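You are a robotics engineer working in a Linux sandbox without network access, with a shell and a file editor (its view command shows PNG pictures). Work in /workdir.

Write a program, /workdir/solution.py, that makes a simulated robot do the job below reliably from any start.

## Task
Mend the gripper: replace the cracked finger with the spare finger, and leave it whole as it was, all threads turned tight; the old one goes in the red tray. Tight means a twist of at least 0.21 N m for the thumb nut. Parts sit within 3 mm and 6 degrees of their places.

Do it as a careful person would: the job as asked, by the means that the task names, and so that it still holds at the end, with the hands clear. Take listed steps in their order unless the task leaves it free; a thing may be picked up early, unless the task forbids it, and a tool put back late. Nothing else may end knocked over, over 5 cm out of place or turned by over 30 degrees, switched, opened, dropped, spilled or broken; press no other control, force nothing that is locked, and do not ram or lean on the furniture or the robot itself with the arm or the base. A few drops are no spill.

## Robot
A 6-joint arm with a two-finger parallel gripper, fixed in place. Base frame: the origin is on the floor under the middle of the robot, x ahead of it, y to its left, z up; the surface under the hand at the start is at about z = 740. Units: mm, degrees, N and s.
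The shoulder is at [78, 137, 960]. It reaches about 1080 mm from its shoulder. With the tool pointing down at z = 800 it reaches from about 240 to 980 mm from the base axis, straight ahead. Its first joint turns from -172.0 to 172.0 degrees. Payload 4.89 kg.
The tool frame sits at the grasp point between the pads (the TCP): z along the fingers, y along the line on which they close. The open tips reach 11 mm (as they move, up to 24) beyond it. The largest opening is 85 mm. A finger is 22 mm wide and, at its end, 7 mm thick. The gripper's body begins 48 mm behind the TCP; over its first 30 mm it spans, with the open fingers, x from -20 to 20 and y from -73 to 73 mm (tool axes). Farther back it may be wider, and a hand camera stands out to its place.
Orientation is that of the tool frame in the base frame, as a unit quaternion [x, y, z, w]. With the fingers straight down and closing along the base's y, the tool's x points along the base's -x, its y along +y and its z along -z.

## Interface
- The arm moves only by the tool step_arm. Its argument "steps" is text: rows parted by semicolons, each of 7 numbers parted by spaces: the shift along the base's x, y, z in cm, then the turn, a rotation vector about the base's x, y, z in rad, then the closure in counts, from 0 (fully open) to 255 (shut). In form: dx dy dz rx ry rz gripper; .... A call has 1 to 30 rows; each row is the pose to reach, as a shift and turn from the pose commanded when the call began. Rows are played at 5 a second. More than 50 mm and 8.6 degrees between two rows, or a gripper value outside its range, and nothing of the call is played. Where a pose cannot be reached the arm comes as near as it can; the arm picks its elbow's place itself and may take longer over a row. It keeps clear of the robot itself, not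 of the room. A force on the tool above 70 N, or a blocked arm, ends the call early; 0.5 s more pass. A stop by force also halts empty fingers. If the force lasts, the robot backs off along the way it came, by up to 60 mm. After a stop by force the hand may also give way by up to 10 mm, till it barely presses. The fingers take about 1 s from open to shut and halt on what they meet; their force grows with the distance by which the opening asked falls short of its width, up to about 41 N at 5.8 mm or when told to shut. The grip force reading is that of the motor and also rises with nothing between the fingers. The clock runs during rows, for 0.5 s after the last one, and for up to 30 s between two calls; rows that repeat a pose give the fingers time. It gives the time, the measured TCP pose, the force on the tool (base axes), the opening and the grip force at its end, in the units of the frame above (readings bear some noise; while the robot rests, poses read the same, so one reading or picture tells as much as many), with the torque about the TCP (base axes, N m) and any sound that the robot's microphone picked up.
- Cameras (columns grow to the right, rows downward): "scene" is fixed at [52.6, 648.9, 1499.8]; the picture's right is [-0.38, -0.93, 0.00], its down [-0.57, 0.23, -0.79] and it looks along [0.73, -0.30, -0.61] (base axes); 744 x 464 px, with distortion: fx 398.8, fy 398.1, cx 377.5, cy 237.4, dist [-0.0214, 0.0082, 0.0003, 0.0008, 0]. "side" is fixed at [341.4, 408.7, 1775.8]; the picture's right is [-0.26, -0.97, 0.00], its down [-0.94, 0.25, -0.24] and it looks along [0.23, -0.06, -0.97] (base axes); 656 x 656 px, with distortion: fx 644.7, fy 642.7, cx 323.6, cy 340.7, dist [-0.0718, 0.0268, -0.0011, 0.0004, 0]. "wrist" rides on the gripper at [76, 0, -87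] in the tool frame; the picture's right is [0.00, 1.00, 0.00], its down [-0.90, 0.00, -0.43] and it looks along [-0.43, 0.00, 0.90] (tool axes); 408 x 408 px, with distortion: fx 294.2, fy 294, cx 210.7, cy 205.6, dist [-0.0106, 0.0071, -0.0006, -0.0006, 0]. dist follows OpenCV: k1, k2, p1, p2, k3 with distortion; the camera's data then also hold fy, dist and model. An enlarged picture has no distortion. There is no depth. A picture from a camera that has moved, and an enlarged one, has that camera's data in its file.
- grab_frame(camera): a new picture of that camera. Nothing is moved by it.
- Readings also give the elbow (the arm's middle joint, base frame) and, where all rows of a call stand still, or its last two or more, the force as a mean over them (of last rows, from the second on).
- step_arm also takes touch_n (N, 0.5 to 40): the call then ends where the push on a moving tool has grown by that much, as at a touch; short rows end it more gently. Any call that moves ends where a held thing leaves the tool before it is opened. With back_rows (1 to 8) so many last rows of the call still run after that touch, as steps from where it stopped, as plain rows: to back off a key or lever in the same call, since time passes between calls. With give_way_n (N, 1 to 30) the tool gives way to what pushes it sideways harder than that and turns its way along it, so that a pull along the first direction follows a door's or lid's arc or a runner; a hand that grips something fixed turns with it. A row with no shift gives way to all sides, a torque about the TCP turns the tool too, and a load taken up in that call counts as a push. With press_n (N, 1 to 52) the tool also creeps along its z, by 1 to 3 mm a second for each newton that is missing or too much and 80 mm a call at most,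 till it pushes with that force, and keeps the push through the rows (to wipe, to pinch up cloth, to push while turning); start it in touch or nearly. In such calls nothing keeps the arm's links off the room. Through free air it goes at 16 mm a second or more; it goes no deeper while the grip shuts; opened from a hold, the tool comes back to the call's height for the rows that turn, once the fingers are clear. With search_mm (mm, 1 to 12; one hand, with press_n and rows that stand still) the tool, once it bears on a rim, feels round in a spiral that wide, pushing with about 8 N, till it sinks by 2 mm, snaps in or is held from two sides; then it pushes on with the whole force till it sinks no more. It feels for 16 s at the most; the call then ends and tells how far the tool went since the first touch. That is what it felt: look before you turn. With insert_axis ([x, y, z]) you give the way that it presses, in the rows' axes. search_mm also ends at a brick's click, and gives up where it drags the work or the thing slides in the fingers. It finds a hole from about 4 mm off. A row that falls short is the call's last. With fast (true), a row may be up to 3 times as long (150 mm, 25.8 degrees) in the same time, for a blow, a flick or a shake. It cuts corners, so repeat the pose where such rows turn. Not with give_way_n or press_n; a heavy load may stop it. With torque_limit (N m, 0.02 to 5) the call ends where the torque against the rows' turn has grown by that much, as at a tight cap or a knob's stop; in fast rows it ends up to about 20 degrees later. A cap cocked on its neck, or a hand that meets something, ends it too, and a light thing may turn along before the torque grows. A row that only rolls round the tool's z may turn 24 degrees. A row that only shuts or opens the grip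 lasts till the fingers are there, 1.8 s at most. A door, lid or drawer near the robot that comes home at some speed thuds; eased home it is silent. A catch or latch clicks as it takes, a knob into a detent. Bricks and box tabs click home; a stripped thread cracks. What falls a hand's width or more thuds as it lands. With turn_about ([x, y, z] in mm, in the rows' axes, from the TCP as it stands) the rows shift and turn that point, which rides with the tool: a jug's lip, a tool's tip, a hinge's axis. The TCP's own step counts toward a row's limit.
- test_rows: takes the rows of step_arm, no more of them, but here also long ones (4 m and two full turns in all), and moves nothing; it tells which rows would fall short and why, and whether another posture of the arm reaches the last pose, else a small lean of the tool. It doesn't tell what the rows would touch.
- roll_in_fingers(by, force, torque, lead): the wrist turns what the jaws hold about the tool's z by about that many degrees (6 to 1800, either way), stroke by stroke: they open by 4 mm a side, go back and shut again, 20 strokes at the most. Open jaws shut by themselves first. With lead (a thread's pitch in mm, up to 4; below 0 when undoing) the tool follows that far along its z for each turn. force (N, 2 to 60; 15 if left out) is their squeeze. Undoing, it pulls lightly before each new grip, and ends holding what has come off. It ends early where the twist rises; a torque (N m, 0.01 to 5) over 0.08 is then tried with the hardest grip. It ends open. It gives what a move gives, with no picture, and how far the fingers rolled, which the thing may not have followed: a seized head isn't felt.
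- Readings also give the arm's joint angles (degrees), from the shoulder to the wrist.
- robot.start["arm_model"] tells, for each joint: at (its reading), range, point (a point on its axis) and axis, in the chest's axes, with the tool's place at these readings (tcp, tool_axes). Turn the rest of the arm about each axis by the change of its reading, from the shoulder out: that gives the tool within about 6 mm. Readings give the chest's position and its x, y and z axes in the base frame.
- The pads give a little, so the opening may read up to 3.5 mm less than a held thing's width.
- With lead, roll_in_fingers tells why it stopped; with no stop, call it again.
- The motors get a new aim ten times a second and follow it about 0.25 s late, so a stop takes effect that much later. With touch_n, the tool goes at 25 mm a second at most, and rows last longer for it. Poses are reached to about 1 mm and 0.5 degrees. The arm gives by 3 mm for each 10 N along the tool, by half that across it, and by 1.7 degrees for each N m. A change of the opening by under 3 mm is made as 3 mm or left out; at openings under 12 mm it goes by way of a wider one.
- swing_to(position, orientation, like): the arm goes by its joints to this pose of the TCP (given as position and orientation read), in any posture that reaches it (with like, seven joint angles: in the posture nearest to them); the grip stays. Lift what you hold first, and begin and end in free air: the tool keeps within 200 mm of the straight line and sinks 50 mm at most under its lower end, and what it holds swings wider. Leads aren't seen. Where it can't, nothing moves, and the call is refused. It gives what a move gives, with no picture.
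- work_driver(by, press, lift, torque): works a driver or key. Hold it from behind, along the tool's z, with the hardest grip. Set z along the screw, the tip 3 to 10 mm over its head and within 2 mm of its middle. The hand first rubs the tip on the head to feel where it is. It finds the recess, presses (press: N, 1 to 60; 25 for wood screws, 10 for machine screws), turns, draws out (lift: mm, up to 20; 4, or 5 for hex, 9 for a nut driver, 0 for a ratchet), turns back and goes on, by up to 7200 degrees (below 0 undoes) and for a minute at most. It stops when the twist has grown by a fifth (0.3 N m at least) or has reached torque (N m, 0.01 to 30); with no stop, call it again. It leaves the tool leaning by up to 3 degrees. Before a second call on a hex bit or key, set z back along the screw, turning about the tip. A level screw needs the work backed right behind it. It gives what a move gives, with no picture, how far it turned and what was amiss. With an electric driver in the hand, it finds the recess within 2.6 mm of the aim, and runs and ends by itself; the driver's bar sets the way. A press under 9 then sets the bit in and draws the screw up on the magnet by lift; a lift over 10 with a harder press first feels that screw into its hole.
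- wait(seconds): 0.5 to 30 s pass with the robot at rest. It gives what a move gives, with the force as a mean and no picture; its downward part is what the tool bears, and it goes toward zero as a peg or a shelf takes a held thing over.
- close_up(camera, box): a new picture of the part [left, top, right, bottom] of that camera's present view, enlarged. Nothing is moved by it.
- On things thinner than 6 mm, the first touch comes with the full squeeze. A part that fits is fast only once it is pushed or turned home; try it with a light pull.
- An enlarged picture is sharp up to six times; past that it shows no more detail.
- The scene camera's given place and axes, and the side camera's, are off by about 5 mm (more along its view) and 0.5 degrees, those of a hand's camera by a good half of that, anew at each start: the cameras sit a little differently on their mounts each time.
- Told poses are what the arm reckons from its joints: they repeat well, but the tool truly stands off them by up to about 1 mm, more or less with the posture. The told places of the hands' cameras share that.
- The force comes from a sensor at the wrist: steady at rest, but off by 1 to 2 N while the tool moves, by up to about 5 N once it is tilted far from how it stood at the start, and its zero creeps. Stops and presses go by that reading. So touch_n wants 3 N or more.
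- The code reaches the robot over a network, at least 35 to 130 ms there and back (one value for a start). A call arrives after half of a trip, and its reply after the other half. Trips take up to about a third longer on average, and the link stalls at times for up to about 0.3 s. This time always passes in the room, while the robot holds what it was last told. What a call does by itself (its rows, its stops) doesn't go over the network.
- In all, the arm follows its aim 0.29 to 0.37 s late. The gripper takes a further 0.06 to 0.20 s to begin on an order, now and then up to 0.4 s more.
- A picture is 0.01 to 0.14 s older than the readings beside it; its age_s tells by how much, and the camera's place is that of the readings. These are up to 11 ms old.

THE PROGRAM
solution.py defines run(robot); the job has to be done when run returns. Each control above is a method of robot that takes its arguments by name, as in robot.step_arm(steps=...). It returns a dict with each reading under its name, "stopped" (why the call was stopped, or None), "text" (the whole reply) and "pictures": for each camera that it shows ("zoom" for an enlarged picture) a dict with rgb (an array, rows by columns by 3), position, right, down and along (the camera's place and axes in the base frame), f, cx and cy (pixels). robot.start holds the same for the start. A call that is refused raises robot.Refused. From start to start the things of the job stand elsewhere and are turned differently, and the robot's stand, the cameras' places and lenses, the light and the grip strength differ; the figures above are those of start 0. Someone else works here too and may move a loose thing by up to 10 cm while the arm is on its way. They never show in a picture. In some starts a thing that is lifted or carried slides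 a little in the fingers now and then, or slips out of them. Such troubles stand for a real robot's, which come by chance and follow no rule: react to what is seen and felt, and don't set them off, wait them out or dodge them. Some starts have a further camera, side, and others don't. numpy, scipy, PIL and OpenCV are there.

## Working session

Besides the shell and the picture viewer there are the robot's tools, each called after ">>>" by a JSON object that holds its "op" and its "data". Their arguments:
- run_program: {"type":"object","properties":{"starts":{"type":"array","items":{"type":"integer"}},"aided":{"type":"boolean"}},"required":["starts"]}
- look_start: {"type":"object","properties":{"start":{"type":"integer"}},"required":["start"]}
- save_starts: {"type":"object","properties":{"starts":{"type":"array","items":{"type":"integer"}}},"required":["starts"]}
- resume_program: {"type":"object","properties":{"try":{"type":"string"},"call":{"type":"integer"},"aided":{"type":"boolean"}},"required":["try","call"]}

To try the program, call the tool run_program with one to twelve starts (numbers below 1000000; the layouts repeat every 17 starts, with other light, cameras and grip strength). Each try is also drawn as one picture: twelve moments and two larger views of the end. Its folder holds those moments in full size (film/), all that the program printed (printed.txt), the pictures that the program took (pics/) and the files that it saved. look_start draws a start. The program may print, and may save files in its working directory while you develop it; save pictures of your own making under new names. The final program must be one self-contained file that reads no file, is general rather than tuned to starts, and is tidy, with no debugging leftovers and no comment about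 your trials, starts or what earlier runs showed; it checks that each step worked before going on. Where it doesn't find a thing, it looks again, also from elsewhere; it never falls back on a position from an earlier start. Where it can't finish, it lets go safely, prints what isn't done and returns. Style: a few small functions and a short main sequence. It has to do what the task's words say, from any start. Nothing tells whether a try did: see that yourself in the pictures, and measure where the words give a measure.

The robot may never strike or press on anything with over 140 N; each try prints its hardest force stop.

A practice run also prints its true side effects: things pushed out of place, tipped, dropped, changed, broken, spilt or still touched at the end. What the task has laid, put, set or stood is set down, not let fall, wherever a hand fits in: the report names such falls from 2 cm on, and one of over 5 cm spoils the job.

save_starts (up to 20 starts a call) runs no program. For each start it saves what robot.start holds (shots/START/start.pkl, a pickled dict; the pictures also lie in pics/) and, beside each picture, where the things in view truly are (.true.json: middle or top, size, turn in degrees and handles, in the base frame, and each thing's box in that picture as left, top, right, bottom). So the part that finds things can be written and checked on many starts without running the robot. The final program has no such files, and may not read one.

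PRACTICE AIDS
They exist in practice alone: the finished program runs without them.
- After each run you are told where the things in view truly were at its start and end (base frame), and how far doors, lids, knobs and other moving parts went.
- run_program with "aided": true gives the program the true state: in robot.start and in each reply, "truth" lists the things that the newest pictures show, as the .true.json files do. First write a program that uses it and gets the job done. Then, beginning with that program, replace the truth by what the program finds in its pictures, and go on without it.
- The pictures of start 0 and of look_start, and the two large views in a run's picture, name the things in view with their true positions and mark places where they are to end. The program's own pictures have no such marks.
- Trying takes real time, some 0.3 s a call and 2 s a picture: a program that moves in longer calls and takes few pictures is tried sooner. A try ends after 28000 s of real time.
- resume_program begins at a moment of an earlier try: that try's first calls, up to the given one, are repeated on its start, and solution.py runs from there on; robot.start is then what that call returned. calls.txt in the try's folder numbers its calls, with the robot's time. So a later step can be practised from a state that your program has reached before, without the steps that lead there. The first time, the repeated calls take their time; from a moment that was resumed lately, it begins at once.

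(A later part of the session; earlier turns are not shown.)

```bash
cd /workdir && cat src/d_job.py
```

```text
# ---------------------------------------------------------------- finding the way round the bench

def above(pose, height):
    """The tool pointing down at that height over a pose, closing along its y."""
    return pose @ at(z=height) @ DOWN


def find_rail(hand):
    """Find the rail, work in its frame from now on, and return the cracked finger's place along it."""
    def as_told(picture):
        return View(picture, inv(hand.origin) @ camera_of(picture))

    views = [as_told(picture) for picture in hand.robot.start["pictures"].values()]
    for bearing in (0, 40, -40, 80, -80, 120, -120, None):
        score, rail, slot = max((spot_rail(view, hand.shoulder) for view in views), key=lambda found: found[0])
        for _ in range(2):
            if score > 2.8:
                hand.swing(above(rail @ at(0, -50, 0, 90), 350))
                view = hand.look()
                score, rail, slot = spot_rail(view, hand.shoulder)
                if score > 4.1:
                    hand.work_in(rail)
                    return slot
        if bearing is not None:
            hand.swing(above(at(yaw=bearing) @ at(560), 350))
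            views = [hand.look(), as_told(hand.robot.grab_frame(camera="scene")["pictures"]["scene"])]
    raise Trouble("the gripper's rail was not found")


def balance_white(hand):
    """Take the wrist camera's colour cast from the table in front of the rail."""
    hand.travel(above(at(0, -230, 0, 90), 270))
    view = hand.look()
    front = GRID[view.shows(GRID) & (GRID[..., 1] < LANE)]
    hand.gain = TABLE_COLOUR / np.median(sample(view.image, view.pixels(front[None, ::7]))[0], axis=0)


def calibrate(hand):
    """Look at both nuts from several sides to fix the rail's frame and the camera's seat on the hand."""
    for radius in (55, 75, 100):
        views = []
        for stud, yaw, height in ((1, 90, 140), (1, 0, 85), (1, 180, 85), (0, 180, 85), (0, 0, 85), (0, 90, 140)):
            nut = at(STUDS[stud], 0, NUT_SEAT, yaw)
            hand.travel(above(nut, height))
            views.append(hand.look(None, apply(nut, (0, 0, 12)), radius))
        rail, mount = fit(BOTH_NUTS, brass, at(z=NUT_SEAT), views, slack=(6, 6, 0, 0, 0, 1),
                          reaches=(64, 48, 32, 24, 16, 11, 7, 5, 3, 2), camera_slack=(3, 3, 3, 0.3, 0.3, 0.3))
        for view in views:
            view.camera = view.camera @ mount
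        if np.mean([view.agreement(BOTH_NUTS, brass, rail) for view in views]) > 0.66:
            hand.mount = hand.mount @ mount
            return hand.work_in(rail @ at(z=-NUT_SEAT))
    raise Trouble("the thumb nuts could not be measured")


def close_look(hand, part, point):
    return hand.look(part, None if part is PLATE else point)


def look_round(hand, part, place, wide=False):
    """Views of a place from three sides."""
    views = []
    for yaw in (180 - hand.facing, 90, hand.facing):
        if wide:
            hand.travel(above(at(place[0], np.clip(place[1], -220, 50), 0, yaw) @ at(-60), 270))
        else:
            hand.travel(above(at(place[0], np.clip(place[1], -330, 50), 0, yaw), CLEAR))
        views.append(hand.look(part) if wide else close_look(hand, part, place))
    return views


def survey(hand, part, place):
    """Wide views of the table round that place. The trays that they show are noted."""
    hand.move(85)
    views = look_round(hand, part, place, wide=True)
    for tray in (RED_TRAY, GREEN_TRAY):
        mask = np.any([view.mask(tray.tone, GRID) & view.mask(tray.tone, GRID + (0, 0, 20)) for view in views], axis=0)
        for patch in patches(GRID, cv2.morphologyEx(mask.astype(np.uint8), cv2.MORPH_CLOSE, np.ones((25, 25))), 2000):
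            pose, length, width = bounds(patch)
            if abs(length - 130) < 12 and abs(width - 110) < 12:
                hand.places[tray] = pose
    return views


def vantages(near):
    """Places from which to search the table, the nearest first."""
    places = [(x, y) for x in (-270, 0, 270) for y in (0, -220)]
    return [near[:2]] + sorted(places, key=lambda place: norm(np.subtract(place, near[:2])))


def find_parking(hand):
    """Choose a free place on the table for each part."""
    views = survey(hand, None, (0, -200))
    taken = (GRID[..., 1] > LANE) | ~np.any([view.mask(bare, GRID) for view in views], axis=0)
    plate = np.any([view.mask(dark, GRID) for view in views], axis=0) & (GRID[..., 1] < LANE) & (GRID[..., 1] > -350)
    for part, size, wish in ((PLATE, (450, 100), (0, -260)), (SPARE, (130, 90), (0, -150)),
                             (NUTS[0], (80, 80), (-110, -165)), (NUTS[1], (80, 80), (110, -165))):
        blocked = cv2.medianBlur((taken & ~plate if part is PLATE else taken).astype(np.uint8), 5)
        clutter = cv2.boxFilter(blocked, cv2.CV_32F, (size[0] // 2, size[1] // 2), normalize=False)
        place = GRID.reshape(-1, 3)[np.argmin(2 * clutter + norm(GRID[..., :2] - wish, axis=2))]
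        taken |= (abs(GRID - place)[..., :2] < np.divide(size, 2) - 15).all(-1)
        hand.parking[part] = at(*place, hand.facing)
    hand.parking.update({finger: hand.parking[SPARE] for finger in hand.seats if finger.shape is SPARE.shape})


# ---------------------------------------------------------------- finding the parts

def middle_of(part, pose):
    return apply(pose, (0, 0, part.middle))


def on_rail(pose):
    return pose[2, 3] > FINGER_SEAT - 5


def search(hand, part, near):
    """Look all over the table and the rail for a part, however it lies."""
    for place in vantages(near):
        found = clumps(part, survey(hand, part, place), place)
        for clump in sorted(found, key=lambda clump: norm(clump[:3, 3] - near)):
            views = look_round(hand, part, clump[:3, 3])
            pose = best_fit(part, [*guesses_for(part, clump, views), hand.seats[part]], views)
            if pose is not None:
                return pose
    raise Trouble(f"the {part.name} was not found")


def locate(hand, part):
    """The part's pose. One that is not held in place by the rail is looked at anew."""
    pose = hand.places.pop(part, None)
    if pose is None:
        return search(hand, part, hand.last_place)
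    if on_rail(pose):
        return pose
    grip = choose_grip(hand, part, pose)
    hand.move(grip.width + GAPE)
    hand.travel(at(z=70) @ grip.tool)
    guesses = [pose @ at(x) for x in sorted(part.slides, key=abs)]      # the plate's windows all look alike
    seen = best_fit(part, guesses, [close_look(hand, part, middle_of(part, pose))], (6, 6, 1, 0, 0, 10), 0.72)
    return search(hand, part, pose[:3, 3]) if seen is None else seen


def find_tray(hand):
    last = hand.places.pop(RED_TRAY, at(-230))
    for place in vantages(last[:3, 3]):
        survey(hand, None, place)
        if RED_TRAY in hand.places:
            return hand.places[RED_TRAY]
    raise Trouble("the red tray was not found")


def is_in_tray(hand, part):
    """Look anew at the red tray and at the part, and tell whether it lies within the walls."""
    tray = find_tray(hand)
    hand.places[part] = locate(hand, part)
    points = apply(inv(tray) @ hand.places[part], part.shape.points)
    return (abs(points).max(0) < (64, 54, 70)).all()


# ---------------------------------------------------------------- choosing grips

# stance: a frame at the part's middle whose z is about upward; plain: whether it is the grip for the part's next move
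Grip = namedtuple("Grip", "tool width stance plain")


def room_for(hand, part, points):
    return (hand.surroundings(part) + LEAFLET).distance(points).min()


def strain(hand, tool):
    """How much the wrist's roll counts against that pose of the tool."""
    return abs(wrap(yaw_of(tool @ DOWN) - hand.facing)) / 100 if abs(hand.posture(tool)[1]) < 160 else np.inf


def tray_place(hand, tray):
    """Where the cracked finger can stand in the tray, clear of its walls and with room for the hand."""
    held = inv(above(at(), 38))
    points = np.vstack([hand_shape(32).points[::3], apply(held, CRACKED.shape.points[::8])])

    def merit(pose):
        tool = at(z=-40) @ hand.within_reach(at(z=40) @ pose @ inv(held))
        return (min(room_for(hand, CRACKED, apply(tool, points)), 14) - strain(hand, tool)
                - norm(pose[:2, 3] - tray[:2, 3]) / 5 - tilt_of(tool @ DOWN) / 2)

    return max((tray @ at(x, y, TRAY_FLOOR, yaw) for x in range(-32, 33, 8) for y in range(-24, 25, 8)
                for yaw in range(0, 360, 30)), key=merit)


def stands(part, pose):
    return tilt_of(pose) < (90 if part is PLATE else UPRIGHT)


def stance_of(hand, part, pose):
    """The frame from which grips are reckoned. The top of a fallen nut or finger points against its x."""
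    if stands(part, pose) or part is PLATE:
        return pose @ at(z=part.middle) @ pitched(0 if stands(part, pose) else 180)
    yaw = np.degrees(np.arctan2(-pose[1, 2], -pose[0, 2])) if tilt_of(pose) < 160 else hand.facing
    return at(*middle_of(part, pose), yaw)


def off_the_floor(tool, width, floor):
    """The tool's pose, raised as far as the hand needs to stay clear of that level."""
    return at(z=max(floor + 3 - hand_shape(width).bottom(tool), 0)) @ tool


def width_within(part, pose, tool, limits):
    """The part's width along the tool's y, within those limits of the tool's x, y and z."""
    x, y, z = apply(inv(tool) @ pose, part.shape.points).T
    y = y[(abs(x) < limits[0]) & (abs(y) < limits[1]) & (z < limits[2])]
    return round(np.ptp(y)) if len(y) else 0


def grip_on(part, pose, spot, span=40, rise=0):
    """The tool's pose to grip what lies within that span of the spot, along its y, and the width between the pads."""
    tool = above(spot, 11)
    width = width_within(part, pose, tool, (11, span, 23))
    return at(z=rise) @ off_the_floor(tool, width, part.shape.bottom(pose)), width


def grips(hand, part, pose):
    """The ways to grip the part, each with what counts against it."""
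    stance, level = stance_of(hand, part, pose), stands(part, pose) or part is PLATE
    spins = range(0, 360, 30 if part in NUTS and not 30 < tilt_of(pose) < 150 else 90)
    leans, sides, rises = (0, -30, 30, -50, 50), [(0, 40)], (0, 4, 8, 13)
    if part is PLATE:       # it can also be taken by a flange alone, or by the bar beside a window
        flange, span = (22.4, 1.5) if stands(part, pose) else (16.2, 7.7)
        spins, sides, rises = (0, 180), sides + [(flange, span), (-flange, span)], (0, 4)
    for spin, lean, slide, (side, span), rise in product(spins, leans, part.slides, sides, rises):
        turned = stance @ at(yaw=spin)
        tool, width = grip_on(part, pose, turned @ at(slide, side) @ pitched(lean), span, rise)
        firm = width_within(part, pose, tool, (7, span, tip_length(width) - 4)) > width - 6
        missed = any(norm(tool - other) < 12 and norm(turn_of(inv(tool) @ other)) < 25 for other in hand.missed)
        if firm and not missed:
            plain = not (slide or side or rise) and ((spin, lean) == (0, -30) if not level
                                                     else not lean and (part in NUTS or spin % 180 == 0))
            cost = abs(lean) / 10 + abs(slide) / max(part.slides) * 4 + abs(side) / 4 + rise / 2 - 10 * plain
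            yield cost + strain(hand, tool), Grip(tool, width, turned if level else stance, plain)


def choose_grip(hand, part, pose):
    """The simplest grip that leaves the hand room to come down and close, or else the one that leaves it most."""
    def room(grip):
        wide = np.vstack([apply(grip.tool @ at(z=-back), hand_shape(grip.width + GAPE).points) for back in (0, 22, 45)])
        shut = apply(grip.tool, hand_shape(grip.width + 2).points)
        return min(room_for(hand, part, np.vstack([wide, shut])), part.shape.placed(pose).distance(wide).min() + 2)

    choices = [grip for cost, grip in sorted(grips(hand, part, pose), key=lambda rated: rated[0]) if cost < np.inf]
    return next((grip for grip in choices if room(grip) > 3.5), None) or max(choices, key=room)


# ---------------------------------------------------------------- handling the parts

def grasp(hand, part, pose, tool, width):
    """Come down over the part at that pose and close on it."""
    hover = tool @ at(z=-45)
    high = hand.within_reach(at(z=max(CLEAR - hover[2, 3], 0)) @ hover)
    hand.move(width + GAPE)
    if hand.travel(high):
        hand.align(high)
        hand.move(hand.within_reach(hover), hand.within_reach(tool), step=6, touch_n=8)
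    if norm(hand.pose[:3, 3] - tool[:3, 3]) < 3:
        hand.move(width - 10, hand.aim)
        if -3.7 < hand.reading["gripper_width"] - width < 2.3:
            hand.part, hand.held, hand.missed = part, inv(hand.aim) @ pose, []
            return
    hand.missed.append(tool)
    hand.move(width + GAPE, hand.aim, hand.aim @ at(z=-45), step=15)
    raise Setback(f"the {part.name} could not be gripped")


def release(hand):
    hand.move(hand.reading["gripper_width"] + GAPE + 3, hand.aim, at(z=45) @ hand.aim, step=15)


def lower(hand, goal, force):
    """Lower the held part toward the goal till it touches. Returns how far short it stops."""
    tool = hand.within_reach(goal @ inv(hand.held))
    hand.align(at(z=hand.aim[2, 3] - tool[2, 3]) @ tool)
    if hand.holding:
        hand.move(at(z=-20) @ tool, step=2.5, touch_n=force)
    if not hand.holding:
        raise Setback(f"the {hand.part.name} slipped out of the fingers")
    return hand.pose[2, 3] - tool[2, 3]


def set_down(hand, goal, margin=MARGIN):
    hand.carry(goal, margin)
    lower(hand, goal, 5)
    release(hand)
    if tilt_of(goal) < UPRIGHT:
        hand.places[hand.part] = goal


def turn_over(hand, pose):
    """Turn the parked plate over by one end. Once the other is back on the table, it pivots between the pads."""
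    place = hand.parking[PLATE] @ at(yaw=180 * hand.attempt)       # the arm may reach only one of the ends
    spot = place @ at(186, 0, 12)
    tool, width = grip_on(PLATE, pose, spot @ pitched(45))
    grasp(hand, PLATE, pose, tool, width)
    stops = []
    for angle in range(1, 179, 3):
        motion = place @ at(np.interp(angle, (0, 105), (-200, 200))) @ pitched(-angle) @ at(200) @ inv(place)
        motion = at(z=np.interp(angle, (0, 20, 90, 105), (0, 8, 8, 0)) - PLATE.shape.bottom(motion @ pose)) @ motion
        stops.append(motion @ spot @ pitched(np.interp(angle, (105, 180), (0, 135))) @ inv(spot) @ tool)
    if not hand.move(*stops):
        raise Setback("the keeper plate could not be turned over")
    release(hand)


def turn_up(hand, part, pose, grip):
    """Bring a fallen or hemmed-in part to a free place; with a plain grip, turn it up to 90 degrees toward upright."""
    def laid(turn):
        goal = hand.parking[PLATE if part is PLATE else SPARE] @ pitched(turn) @ inv(grip.stance) @ pose
        return at(z=-part.shape.bottom(goal)) @ goal

    goal = laid(min(tilt_of(pose), 90) if grip.plain and part is not PLATE else 0)
    grasp(hand, part, pose, pose @ inv(goal) @ off_the_floor(goal @ inv(pose) @ grip.tool, grip.width, 0), grip.width)
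    x, y, z = middle_of(part, pose)
    if abs(x) < 225 and abs(y) < 45 and z < 36:
        hand.move(at(0, np.copysign(55, y) - y, 3) @ hand.aim, step=8)      # out from under the rail
    hand.carry(laid(0))
    set_down(hand, goal)
    hand.places.pop(part, None)
    hand.last_place = goal[:3, 3]
    if part is PLATE and not stands(part, goal):
        turn_over(hand, goal)


def slide_of(hand):
    """How far the held part is seen to have slid in the fingers."""
    part, tool = hand.part, hand.pose
    slides = [at(z=z) for z in range(0, max(part.middle, 12) + 1, 3)] + [at(-7), at(7)]
    guesses = [tool @ slide @ hand.held for slide in slides]
    view = close_look(hand, part, middle_of(part, guesses[0]))
    pose = best_fit(part, guesses, [view], (2.5, 0.6, 2.5, 0.5, 0.5, 0.5), 0.6)
    if pose is None:
        raise Setback(f"the {part.name} has shifted in the fingers")
    slide = (inv(tool) @ pose - hand.held)[:3, 3]
    return slide * (abs(slide) > (3, 3, 1.5))


def insert(hand, seat, force):
    """Put the held part into a seat that fits it closely."""
    for offset in ((0, 0), (1.2, 0), (-1.2, 0), (0, 1), (0, -1)):
        hand.carry(seat)
        hand.held = at(*slide_of(hand)) @ hand.held
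        short = lower(hand, seat @ at(*offset), force)
        if short < 3.5:
            return
        if short > 22:      # too high for a near miss
            break
    raise Setback(f"the {hand.part.name} does not go into its place")


def is_seated(hand, part):
    """Look at the part's seat from three sides, and tell whether the part sits in it."""
    hand.places.pop(part, None)
    seat = hand.seats[part]
    pose = best_fit(part, [seat], look_round(hand, part, middle_of(part, seat)))
    if pose is None:
        return False
    hand.places[part], miss = pose, inv(seat) @ pose
    turn = tilt_of(miss) if part in NUTS else norm(turn_of(miss))       # the nuts are round
    return norm(miss[:2, 3]) < 2.6 and miss[2, 3] < 2 and turn < 5


# ---------------------------------------------------------------- the threads

def regrip(hand, axis, angle):
    """The stops to let go of the nut, turn the hand to that angle about its axis and grip again."""
    here = yaw_of(inv(axis) @ hand.aim @ DOWN)
    return 40, above(axis @ at(yaw=here), 0), *[above(axis @ at(yaw=angle), 0)] * 2, 19


def unscrew(hand, nut, pose):
    """Turn the nut at that pose off its stud, pulling lightly, and end up holding it."""
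    grasp(hand, nut, pose, above(pose, NUT_HOLD), 29)
    thread = NUT_SEAT + THREAD - pose[2, 3]
    for travel in np.arange(0, thread + 10 * LEAD, LEAD):
        axis = pose @ at(z=NUT_HOLD + min(travel, thread))
        start, end = above(axis @ at(yaw=-SWING), 3), above(axis @ at(yaw=SWING), 3 + LEAD)
        if hand.move(*regrip(hand, axis, -SWING), start, end) and not hand.holding:
            raise Setback(f"the {nut.name} slipped out of the fingers")
        may_be_free = travel + 2 * LEAD > thread or hand.pose[2, 3] > end[2, 3] - 1
        if may_be_free and hand.move(at(z=12) @ end, step=2, touch_n=6) and hand.holding:
            return
    release(hand)
    raise Setback(f"the {nut.name} does not come off")


def tighten(hand, axis):
    """Turn the nut on by one stroke at most, till the twist is high enough in two of its small steps."""
    hand.move(40, hand.aim)
    slack, high = hand.twist, 0
    hand.move(*regrip(hand, axis, SWING))
    for angle in range(SWING - 4, -SWING, -4):
        hand.move(*[above(axis @ at(yaw=angle), 0)] * 2)
        high += hand.twist > slack + TIGHT
        if high == 2:
            return True
    return False


def run_down(hand, seat):
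    """Run the held nut, which rests on the stud's tip, down its thread. Returns whether it got tight."""
    hand.move(seat @ at(z=THREAD - 1, yaw=-SWING) @ inv(hand.held), turn_step=8)
    for stroke in range(32):
        axis = seat @ at(z=NUT_HOLD + max(THREAD - stroke * LEAD, 0))
        hand.move(*regrip(hand, axis, SWING))
        if not hand.holding:
            return False
        free = hand.move(above(axis @ at(yaw=-SWING), -1), turn_step=23 if stroke < 15 else 8, torque_limit=0.12)
        if not free and tighten(hand, axis):
            return True
    return False


# ---------------------------------------------------------------- the steps of the job

def get_ready(hand):
    """Find the gripper, the spare finger and room to work."""
    slot = find_rail(hand)
    balance_white(hand)
    calibrate(hand)
    hand.places = {nut: at(x, 0, NUT_SEAT, hand.facing) for nut, x in zip(NUTS, STUDS)}
    for number, x in enumerate(SLOTS, 1):
        finger = CRACKED if x == slot else SPARE._replace(name=f"finger no. {number}")
        hand.places[finger] = at(x, 0, FINGER_SEAT, hand.facing)
    hand.places[PLATE] = at(0, 0, PLATE_SEAT, hand.facing)
    hand.seats = {**hand.places, SPARE: hand.places[CRACKED]}
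    hand.places.update(dict.fromkeys(STAND, at()))
    find_parking(hand)
    hand.places[SPARE] = search(hand, SPARE, np.array([270, 0, 0]))


def fetch(hand, part):
    """Find a part, stand it up if it has fallen over, and take it; by another grip after each miss."""
    for _ in range(7):
        pose = locate(hand, part)
        stud = min(STUDS, key=lambda x: abs(x - pose[0, 3]))
        if part in NUTS and norm(pose[:3, 3] - (stud, 0, NUT_SEAT + THREAD / 2)) < 7:
            return unscrew(hand, part, at(stud, 0, pose[2, 3], hand.facing))
        grip = choose_grip(hand, part, pose)
        if grip.plain and stands(part, pose):
            grasp(hand, part, grip.stance @ at(z=-part.middle), grip.tool, grip.width)
            if part is not PLATE or on_rail(pose) or not slide_of(hand)[0]:
                return
            raise Setback("the keeper plate is not gripped at its middle")
        turn_up(hand, part, pose, grip)
    raise Trouble(f"the {part.name} does not stand up")


def take_off(hand, part):
    """Take a nut or the plate off the rail and put it down on the table."""
    fetch(hand, part)
    set_down(hand, hand.parking[part])


def discard(hand, part):
    """Put the cracked finger into the red tray."""
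    if is_in_tray(hand, part):
        return
    goal = tray_place(hand, hand.places[RED_TRAY])
    fetch(hand, part)
    insert(hand, goal, 5)
    release(hand)
    hand.places[part] = goal
    if not is_in_tray(hand, part):
        raise Setback(f"the {part.name} is not in the red tray")


def put_on(hand, part):
    """Put a finger or the plate into its seat on the rail."""
    fetch(hand, part)
    insert(hand, hand.seats[part], 9)
    release(hand)
    if not is_seated(hand, part):
        raise Setback(f"the {part.name} does not sit in its place")


def refit(hand, plate):
    """See that all five fingers sit in the rail, and put the plate back over them."""
    if plate not in hand.places or on_rail(hand.places[plate]):
        take_off(hand, plate)
    for finger in hand.seats:
        if finger.tone is blue and not is_seated(hand, finger):
            put_on(hand, finger)
    put_on(hand, plate)


def screw_on(hand, nut):
    """Put a nut on its stud and turn it tight."""
    fetch(hand, nut)
    insert(hand, hand.seats[nut] @ at(z=THREAD), 5)
    tight = run_down(hand, hand.seats[nut])
    release(hand)
    if not (is_seated(hand, nut) and tight):
        raise Setback(f"the {nut.name} is not tight on its seat")


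def put_down(hand):
    """Park what is held. It may hang askew, so it is given more room and has to be found anew."""
    if hand.holding:
        set_down(hand, hand.parking[hand.part], 3 * MARGIN)
        hand.last_place = hand.places.pop(hand.part)[:3, 3]


def insist(hand, step, part):
    """Do a step. After a setback, put down what is held and try again."""
    for attempt in range(7):
        hand.attempt = attempt
        try:
            if attempt:
                put_down(hand)
                find_parking(hand)
            return step(hand, part)
        except Setback as setback:
            print(f"Setback: {setback}.")
            hand.last_place = hand.pose[:3, 3]
    raise Trouble("it went wrong too often")


def withdraw(hand):
    """Put down whatever is still held, and lift the hand clear."""
    with suppress(Trouble, hand.robot.Refused):
        put_down(hand)
    with suppress(hand.robot.Refused):
        hand.move(hand.within_reach(at(z=max(250 - hand.aim[2, 3], 0)) @ hand.aim))


def run(robot):
    hand = Hand(robot)
    steps = [(take_off, NUTS[0]), (take_off, NUTS[1]), (take_off, PLATE), (discard, CRACKED),
             (put_on, SPARE), (refit, PLATE), (screw_on, NUTS[0]), (screw_on, NUTS[1])]
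    try:
        get_ready(hand)
        while steps:
            insist(hand, *steps[0])
            del steps[0]
        print("The gripper is mended.")
    except (Trouble, robot.Refused) as trouble:
        undone = ", ".join(f"{step.__name__.replace('_', ' ')} the {part.name}" for step, part in steps)
        print(f"Stopped: {trouble}. Not done: {undone}.")
    withdraw(hand)
```

View /workdir/runs/055_start730030/film.png

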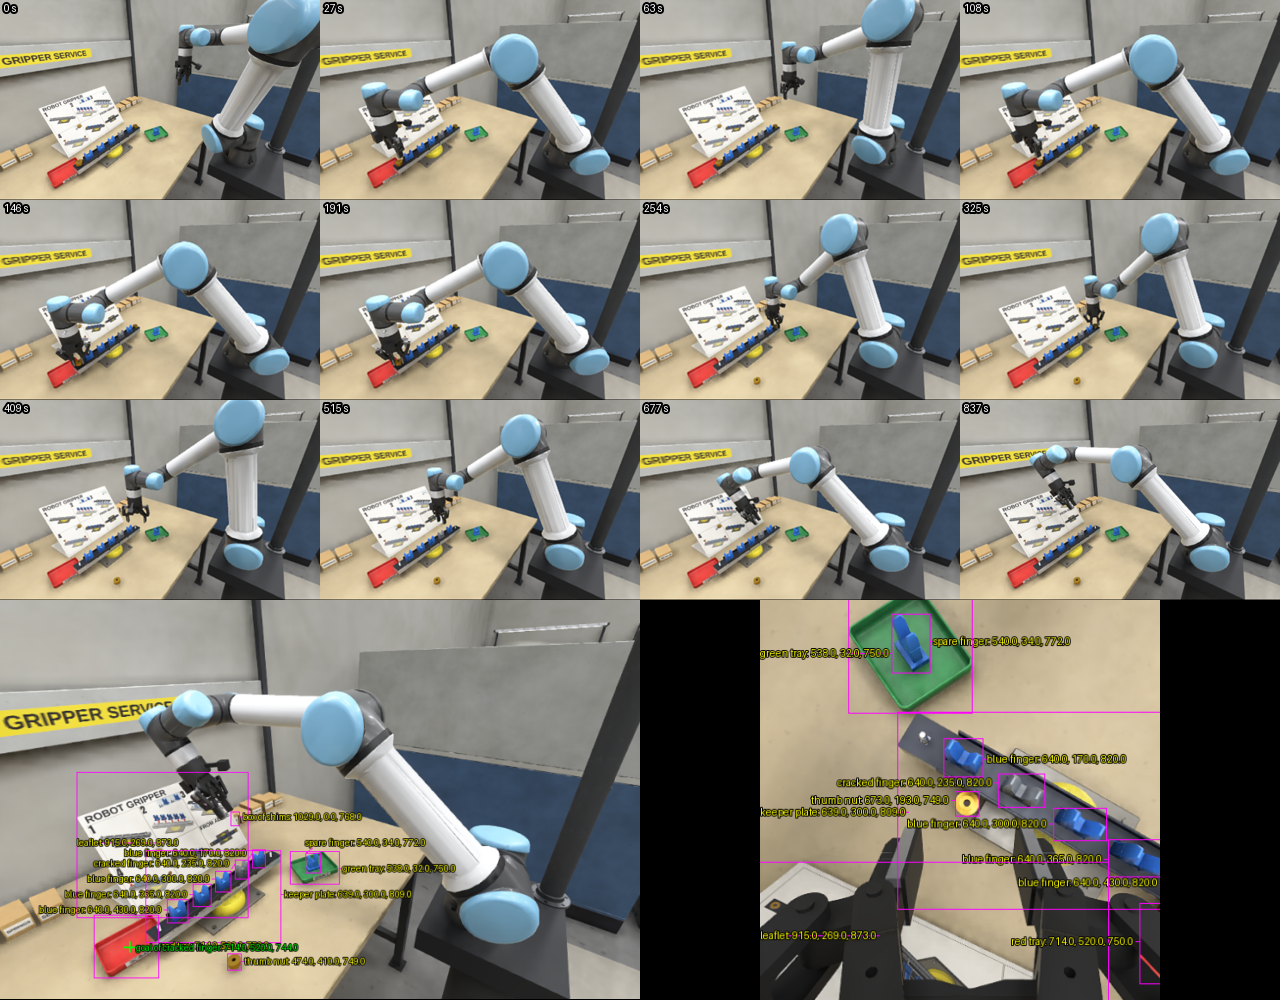

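```bash
cd /workdir && cat src/c_hand.py && ls runs/055_start730030/pics | tail -30
```

```text
# ---------------------------------------------------------------- moving

class Hand:
    """The robot's hand: where it is, what it holds, what stands round it, how it moves and what it sees."""

    def __init__(self, robot):
        self.robot, self.reading = robot, robot.start
        self.origin = at(z=TABLE)
        self.mount = inv(self.origin @ self.pose) @ camera_of(robot.start["pictures"]["wrist"])
        self.shoulder = np.add(robot.start["chest position"], robot.start["arm_model"]["point"][0]) - (0, 0, TABLE)
        self.aim, self.opening = self.pose, 85
        self.gain = 1                       # the white balance of the wrist camera
        self.places = {}                    # the pose of each thing that is known to stand upright
        self.seats, self.parking = {}, {}   # where each part belongs, and where it can be put down
        self.last_place = np.zeros(3)       # where the search for a lost part begins
        self.attempt = 0                    # how often the present step has gone wrong
        self.missed = []                    # the tool's poses in the grips that have just failed
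        self.part = self.held = None        # the part last gripped, and its pose in the tool's frame

    @property
    def pose(self):
        turn = Rotation.from_quat(self.reading["orientation"]).as_rotvec(degrees=True)
        return inv(self.origin) @ frame(self.reading["position"], turn)

    @property
    def twist(self):
        return self.reading["moment"][2]

    @property
    def holding(self):
        return self.reading["gripper_width"] > self.opening + 4

    @property
    def facing(self):
        """The yaw along the rail that leaves the wrist most freedom."""
        return 180 * int(self.posture(at(z=100) @ DOWN)[0] > 90)

    def surroundings(self, but=None, tone=None):
        """The body of all known things but one, or of those among them that have that tone."""
        return sum((thing.shape.placed(pose) for thing, pose in self.places.items()
                    if thing != but and tone in (None, thing.tone)), Body())

    def work_in(self, pose):
        """Give all poses from now on in the frame of this one."""
        self.origin = self.origin @ pose
        self.aim, self.shoulder = inv(pose) @ self.aim, apply(inv(pose), self.shoulder)

    def posture(self, pose):
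        """The arm's heading, the last joint's angle and the arm's stretch with the tool at that pose."""
        wrist = apply(pose, (0, 0, -242)) - self.shoulder
        heading = np.degrees(np.arctan2(wrist[1], wrist[0]) - np.arcsin(127 / max(norm(wrist[:2]), 127)))
        side = at(yaw=heading)[:3, 1]
        stretch = norm(wrist - 127 * side - 100 * unit(np.cross(pose[:3, 2], side)))
        return heading, wrap(heading - yaw_of(pose @ DOWN)), stretch

    def within_reach(self, pose):
        """The pose, leaning outward as far as the arm needs to get there."""
        pose = pose.copy()
        for _ in range(30):
            heading, _, stretch = self.posture(pose)
            if stretch < 806:
                break
            pose[:3, :3] = frame(turn=-at(yaw=heading)[:3, 1])[:3, :3] @ pose[:3, :3]
        return pose

    def path(self, start, end, step, turn_step):
        """Even steps from start to end, turning the way that the last joint allows."""
        (heading0, roll0, _), (heading1, roll1, _) = self.posture(start), self.posture(end)
        spin = wrap(heading1 - heading0) - (roll1 - roll0)
        lean, shift = turn_of(at(yaw=-spin) @ end @ inv(start)), end[:3, 3] - start[:3, 3]
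        if norm(shift[:2]) + norm(lean) > 0.05 or abs(shift[2]) > 2 or tilt_of(start @ DOWN) > 1:
            turn_step = min(turn_step, 8)
        count = int(max(norm(shift) / step, (abs(spin) + norm(lean)) / turn_step)) + 1
        poses = [at(yaw=spin * k / count) @ frame(turn=lean * k / count) @ start for k in range(1, count + 1)]
        for k, pose in enumerate(poses, 1):
            pose[:3, 3] = start[:3, 3] + shift * k / count
        return poses

    def row(self, pose, opening):
        """The row for step_arm that leads from the present aim to that pose and opening."""
        axes = self.origin[:3, :3]
        shift = axes @ (pose[:3, 3] - self.aim[:3, 3]) / 10
        turn = np.radians(axes @ turn_of(pose @ inv(self.aim)))
        closure = np.clip((86 - opening) / 0.337, 0, 255)
        return " ".join(f"{value:.5f}" for value in (*shift, *turn)) + f" {closure:.0f}"

    def move(self, *stops, step=36, turn_step=23, **limits):
        """Go through the stops, each a pose or an opening. Returns False if something ended the move early."""
        rows, pose, opening = [], self.aim, self.opening
        for stop in stops:
            if np.ndim(stop):
                rows += [(between, opening) for between in self.path(pose, stop, step, turn_step)]
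            else:
                rows.append((pose, stop))
            pose, opening = rows[-1]
        while rows:
            call = []
            while rows and len(call) < 30 and norm(turn_of(rows[0][0] @ inv(self.aim))) < 155:
                call.append(rows.pop(0))
            self.reading = self.robot.step_arm(steps="; ".join(self.row(*row) for row in call), **limits)
            self.aim, self.opening = call[-1]
            miss = inv(self.aim) @ self.pose
            if self.reading["stopped"] or norm(miss[:3, 3]) > 10 or norm(turn_of(miss)) > 6:
                self.aim = self.pose
                return False
        return True

    def swing(self, goal):
        """Go a long way, high above the table, into the arm's usual posture."""
        self.move(at(z=max(goal[2, 3] - self.aim[2, 3], 0)) @ self.aim)
        goal = self.within_reach(goal)
        heading, roll, _ = self.posture(goal)
        told = self.origin @ goal
        with suppress(self.robot.Refused):
            self.reading = self.robot.swing_to(position=told[:3, 3].tolist(), like=[heading, 0, 0, 100, 100, 90, roll],
                                               orientation=Rotation.from_matrix(told[:3, :3]).as_quat().tolist())
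            self.aim = self.pose
        self.move(goal)

    def align(self, goal):
        """Go to the goal in free air, and take out what the arm misses it by."""
        for _ in range(2):
            self.aim = self.pose
            self.move(goal, goal, step=15, turn_step=5)
            miss = inv(goal) @ self.pose
            if norm(miss[:3, 3]) < 0.3 and norm(turn_of(miss)) < 0.15:
                break

    def route(self, goal):
        """The corners of a way to the goal that keeps in front of the rail and the leaflet."""
        lane = [at(y=min(LANE - pose[1, 3], 0)) @ pose for pose in (self.aim, goal)]
        return [self.aim, *lane, goal] if abs(goal[0, 3] - self.aim[0, 3]) > 60 else [self.aim, goal]

    def travel(self, goal):
        """Take the empty hand to the goal, above all the parts. Returns whether it got there."""
        corners = [self.aim, *(at(z=max(CLEAR - pose[2, 3], 0)) @ pose for pose in self.route(goal)), goal, goal, goal]
        return self.move(*(self.within_reach(pose) for leg in pairwise(corners) for pose in self.path(*leg, 35, 22)))

    def carry(self, goal, margin=MARGIN):
        """Take the held part gently to over its goal, no higher than it needs to clear what is on the way."""
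        load = apply(self.held, self.part.shape.points[::5])
        points = np.vstack([load, hand_shape(self.reading["gripper_width"]).points])
        sag = max(self.part.middle - margin, 0)     # a tall part may slide down by more than the margin
        trays = self.surroundings(tone=red) + self.surroundings(tone=green)     # easily dragged, so given more room
        things = self.surroundings() + trays.placed(at(z=0.7 * self.part.middle))

        def least_height(pose):
            lifts = np.arange(0, 180, 3) - apply(pose, load)[:, 2].min()
            room = things.distance(apply(pose, points) + lifts[:, None, None] * (0, 0, 1)).min(1)
            return pose[2, 3] + np.max(lifts[room < margin] + 3 + sag, initial=lifts[0] + max(LOW, 1.5 * margin))

        corners = self.route(self.within_reach(goal @ inv(self.held)))
        poses = [self.aim] + [pose for leg in pairwise(corners) for pose in self.path(*leg, 15.9, 7.9)]
        heights = maximum_filter1d([least_height(pose) for pose in poses], 3)
        stops = [self.within_reach(at(z=height - pose[2, 3]) @ pose) for pose, height in zip(poses, heights)]
        if not (self.move(*stops, step=17) and self.holding):
            raise Setback(f"the {self.part.name} did not get to its place")

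    def look(self, part=None, point=None, radius=55):
        """The wrist camera's view, enlarged round the point if one is given.

        With a part given, what the other things hide of it is left out.
        """
        if point is None:
            picture = self.robot.grab_frame(camera="wrist")["pictures"]["wrist"]
        else:
            lens = self.robot.start["pictures"]["wrist"]
            local = apply(inv(self.pose @ self.mount), point)
            size = lens["rgb"].shape[0]
            half = int(np.clip(lens["f"] * radius / local[2], size / 12, size / 2))
            middle = np.array([lens["cx"], lens["cy"]]) + lens["f"] * local[:2] / local[2]
            column, row = (int(value) for value in np.clip(middle, half, size - half))
            picture = self.robot.close_up(camera="wrist", box=[column - half, row - half, column + half, row + half])
            picture = picture["pictures"]["zoom"]
        jaws = Body(hand_shape(self.reading["gripper_width"]).planes[:-1]).placed(self.pose)
        if part is None:
            return View(picture, self.pose @ self.mount, self.gain, jaws)
        return View(picture, self.pose @ self.mount, self.gain, jaws + self.surroundings(part) + LEAFLET,
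                    self.surroundings(part, part.tone))
269_wrist.json
269_wrist.png
272_wrist.json
272_wrist.png
274_wrist.json
274_wrist.png
277_zoom.json
277_zoom.png
279_zoom.json
279_zoom.png
281_zoom.json
281_zoom.png
291_wrist.json
291_wrist.png
293_wrist.json
293_wrist.png
295_wrist.json
295_wrist.png
299_wrist.json
299_wrist.png
301_wrist.json
301_wrist.png
303_wrist.json
303_wrist.png
307_zoom.json
307_zoom.png
309_zoom.json
309_zoom.png
311_zoom.json
311_zoom.png
```

```bash
cd /workdir && cat src/a_geometry.py && cat e42.py && cat x_drop.py
```

```text
"""Mend the gripper on the bench: swap its cracked finger for the spare one.

Poses are 4 x 4 matrices, in mm and degrees. Once the gripper's rail is found they are all
given in its frame: origin on the table under its middle, x along it, y away from the robot.
"""
from collections import namedtuple
from contextlib import suppress
from functools import cached_property, lru_cache
from itertools import pairwise, product

import cv2
import numpy as np
from numpy.linalg import inv, norm
from scipy.ndimage import gaussian_filter, label, maximum_filter1d
from scipy.spatial import ConvexHull
from scipy.spatial.transform import Rotation

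TABLE = 740                       # height of the table in the base frame
TABLE_COLOUR = (165, 148, 113)    # its colour in a well balanced picture
SLOTS = (-130, -65, 0, 65, 130)   # the fingers' places along the rail
STUDS = (-178, 178)               # the nuts' places along the rail
FINGER_SEAT, PLATE_SEAT, NUT_SEAT, TRAY_FLOOR = 52, 62, 66, 4
THREAD = 7.8                      # a nut's travel on its stud
CLEAR = 150                       # at this height the empty hand passes over all the parts
LOW, MARGIN = 28, 12              # a carried part's least height, and its least distance from things
LANE = -70                        # long moves run along this line, in front of the rail
GAPE = 13                         # the jaws open this much wider than the part
NUT_HOLD = 27                     # the TCP's height over the base of a nut that it turns
UPRIGHT = 20                      # a part that leans more than this has fallen over
SWING = 56                        # the hand may turn this far either way beside a finger
LEAD = 1.25 * 2 * SWING / 360     # a nut's travel in one such stroke
TIGHT = 0.36                      # N m, the twist that the nuts are given
DOWN = np.diag([-1.0, 1.0, -1.0, 1.0])


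class Trouble(Exception):
    """A step can't be completed."""


class Setback(Trouble):
    """A step went wrong, but can be tried again."""


# ---------------------------------------------------------------- geometry

def frame(shift=(0, 0, 0), turn=(0, 0, 0)):
    """The pose with that place and that rotation vector."""
    pose = np.eye(4)
    pose[:3, :3] = Rotation.from_rotvec(turn, degrees=True).as_matrix()
    pose[:3, 3] = shift
    return pose


def at(x=0, y=0, z=0, yaw=0):
    return frame((x, y, z), (0, 0, yaw))


def pitched(angle):
    return frame(turn=(0, angle, 0))


def turn_of(pose):
    return Rotation.from_matrix(pose[:3, :3]).as_rotvec(degrees=True)


def yaw_of(pose):
    return np.degrees(np.arctan2(pose[1, 0], pose[0, 0]))


def tilt_of(pose):
    return np.degrees(np.arccos(np.clip(pose[2, 2], -1, 1)))


def wrap(angle):
    return (angle + 180) % 360 - 180


def apply(pose, points):
    return np.asarray(points, float) @ pose[:3, :3].T + pose[:3, 3]


def unit(vectors):
    return vectors / np.maximum(norm(vectors, axis=-1, keepdims=True), 1e-9)


def box(xs, ys, zs):
    return list(product(xs, ys, zs))


def disc(radius, zs, x=0):
    angles = np.linspace(0, 2 * np.pi, 40, endpoint=False)
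    return [(x + radius * np.cos(a), radius * np.sin(a), z) for a in angles for z in zs]


class Body:
    """A union of convex solids, each given by the planes of its faces."""

    def __init__(self, planes=()):
        self.planes = list(planes)

    def __add__(self, other):
        return Body(self.planes + other.planes)

    def placed(self, pose):
        return Body(planes @ inv(pose) for planes in self.planes)

    def distance(self, points):
        """About how far each point lies outside the body; below zero inside."""
        return np.min([(points @ p[:, :3].T + p[:, 3]).max(-1) for p in self.planes], axis=0)

    def hides(self, eye, points, limit=0.995):
        """Whether the body meets the line of sight to each point, before that share of the way."""
        hidden = np.zeros(points.shape[:-1], bool)
        for planes in self.planes:
            slope = (points - eye) @ planes[:, :3].T + 1e-9
            share = -(planes[:, :3] @ eye + planes[:, 3]) / slope
            enter = np.where(slope < 0, share, 0).max(-1)
            hidden |= enter < np.where(slope > 0, share, limit).min(-1).clip(max=limit)
        return hidden


class Shape(Body):
    """A body that is given by the corners of its solids, with points along its edges."""

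    def __init__(self, solids, spacing=1.5):
        super().__init__()
        edges = []
        for corners in map(np.array, solids):
            hull = ConvexHull(corners)
            self.planes.append(np.unique(hull.equations.round(6), axis=0))
            normals = hull.equations[:, :3]
            for (face, corner), other in np.ndenumerate(hull.neighbors):
                if other > face and normals[face] @ normals[other] < 0.9999:
                    a, b = corners[np.delete(hull.simplices[face], corner)]
                    count = max(1, round(norm(b - a) / spacing))
                    edges += [(a + (b - a) * (k + 0.5) / count, unit(b - a), normals[face], normals[other])
                              for k in range(count)]
        edges = np.array(edges).transpose(1, 0, 2)
        points, _, left, right = edges
        seam = np.minimum(self.distance(points + 0.05 * left - 0.02 * right),
                          self.distance(points + 0.05 * right - 0.02 * left)) < 0
        self.points, self.tangents, self.left, self.right = edges[:, ~seam]

    def bottom(self, pose):
        return apply(pose, self.points)[:, 2].min()

    def edges(self, eye, creases):
        """Points on the outline as seen from the eye, and the way outward at each."""
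        sight = self.points - eye
        outward = unit(np.cross(self.tangents, sight))
        outward *= np.where((outward * (self.left + self.right)).sum(1) < 0, -1, 1)[:, None]
        seen = ((sight * self.left).sum(1) > 0) != ((sight * self.right).sum(1) > 0)
        seen[seen] = ~self.hides(eye, (self.points + 0.3 * outward)[seen], np.inf)
        if creases:
            seen |= ((self.left * self.right).sum(1) < 0.5) & ~self.hides(eye, self.points)
        return self.points[seen], outward[seen]


def nut_solids(x=0):
    """The knob, the collar, and the bore as a core that just stands out, so that its rims count as edges."""
    return [disc(14.78, (6, 18), x), disc(9, (0, 7), x), disc(4.3, (-0.05, 18.05), x)]


def finger_solids():
    horns = [box((2.5 * s, 17 * s), (-7, 7), (33,)) + box((9.5 * s, 17 * s), (-7, 7), (50,))
             + box((12 * s, 13.6 * s), (-3.9, 3.9), (56,)) for s in (-1, 1)]
    return [box((-21, 21), (-13, 13), (0, 9.7)), box((-17, 17), (-7, 7), (9.7, 33))] + horns


def plate_solids():
    holes = sorted([(x, 4.7, 4.7) for x in STUDS] + [(x, 18.5, 8.6) for x in SLOTS])
    ends = [-200] + [x + s * length for x, length, _ in holes for s in (-1, 1)] + [200]
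    bars = [box(span, (-21, 21), (0, 4)) for span in zip(ends[::2], ends[1::2])]
    sides = [box((x - length, x + length), (s * width, s * 21), (0, 4))
             for x, length, width in holes for s in (-1, 1)]
    return bars + sides + [box((-149, 149), (21 * s, 23.85 * s), (0, 14)) for s in (-1, 1)]


def rail_solids():
    studs = [box((x - 4, x + 4), (-4, 4), (36, 81)) for x in STUDS]
    return [box((-200, 200), (-22, 22), (36, PLATE_SEAT - 1))] + studs


def tray_solids():
    return [wall for s in (-1, 1) for wall in (box((-65, 65), (52 * s, 55 * s), (0, 20)),
                                               box((62 * s, 65 * s), (-55, 55), (0, 20)))]


def tip_length(opening):
    """How far the finger tips stand out beyond the TCP at that opening."""
    return np.sqrt(57.15 ** 2 - (opening / 2 - 6.2) ** 2) - 33.15


@lru_cache(maxsize=None)
def hand_shape(opening):
    """The robot's own gripper and wrist camera, in the tool's frame."""
    half, tip = opening / 2, tip_length(opening)
    pads = [box((-11, 11), (s * half, s * (half + 7)), (tip, tip - 10)) for s in (-1, 1)]
    links = [pad[1::2] + box((-19, 19), (s * half, s * (half + 33)), (-48,)) for s, pad in zip((-1, 1), pads)]
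    palm, camera = box((-20, 20), (-half - 33, half + 33), (-48, -78)), box((20, 105), (-25, 25), (-68, -130))
    return Shape([*pads, *links, palm, camera], 5)


BOTH_NUTS = Shape(nut_solids(STUDS[0]) + nut_solids(STUDS[1]))
LEAFLET = Shape([box((-240, 240), (85, 400), (0,)) + box((-240, 240), (200, 400), (270,))], 100)
import pickle, numpy as np, importlib.util, os, sys
from types import SimpleNamespace
import core as S
np.set_printoptions(precision=0, suppress=True, linewidth=220)
d='runs/050_start7024'
start = pickle.load(open(d+'/calls.pkl','rb'))[0]
V = pickle.load(open(d+'/views.pkl','rb'))
v = [v for v in V if 'slide_of' in v['who']][0]
h = S.Hand(SimpleNamespace(start=start)); h.work_in(S.inv(h.origin) @ v['origin'])
known = {p.name: p for p in (*S.NUTS, S.PLATE, S.SPARE, S.CRACKED, S.RED_TRAY, S.GREEN_TRAY, *S.STAND)}
h.places = {known.get(k, S.SPARE._replace(name=k)): q for k, q in v['places'].items()}
h.reading = dict(h.reading, gripper_width=14); h.opening = 4
def show(part, frm, to, margin=S.MARGIN):
    h.part = part; h.aim = S.above(frm, 38); h.held = S.inv(h.aim) @ frm
    def move(*stops, **k):
        for s in stops:
            p = S.apply(s @ h.held, part.shape.points); p[:, 2] = 10
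            gap = min(t.shape.placed(h.places[t]).distance(p).min() for t in (S.RED_TRAY, S.GREEN_TRAY))
            print(f'({s[0,3]:.0f},{s[1,3]:.0f}) base {s[2,3]-38:.0f} gap {gap:.0f}', end=' | ')
        print('\n'); return True
    h.move = move; h.carry(to, margin)
tray = h.places[S.RED_TRAY]
show(S.CRACKED, S.at(65, 0, 52, 180), S.at(*tray[:2, 3], 4, 180))
sp = h.places.pop(S.SPARE)
show(S.SPARE, sp, S.at(65, 0, 52, 180))

# ---- development only: stage a drop in the first carry of each step
_move = Hand.move; _dropped = set(); _RNG = []; _SEED = 2; _WHICH = None
def _stack():
    f = _sys._getframe(1); names = []
    while f: names.append(f.f_code.co_name); f = f.f_back
    return names
def _drop_move(s, *stops, **k):
    names = _stack()
    if names[1] == 'carry':
        if not _RNG: _RNG.append(np.random.default_rng([_SEED, int(abs(s.origin[:2, 3]).sum() * 1000)]))
        step = [n for n in names if n in ('take_off', 'discard', 'put_on', 'screw_on')]
        key = (step and step[0], s.part)
        if step and key not in _dropped and 'turn_up' not in names and (_WHICH is None or s.part in _WHICH):
            _dropped.add(key); rng = _RNG[0]
            near = [i for i, p in enumerate(stops) if abs(p[1, 3]) < 45 and abs(p[0, 3]) < 215]
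            n = rng.choice(near) if near and rng.random() < 0.5 else rng.integers(len(stops))
            _log('## DROP', s.part.name, _p(stops[n] @ s.held))
            opening = s.opening
            _move(s, *stops[:n + 1], s.reading['gripper_width'] + 8, *stops[n + 1:n + 3], **k)
            _move(s, opening)
            return False
    return _move(s, *stops, **k)
Hand.move = _drop_move
def screw_on(hand, nut): pass
```

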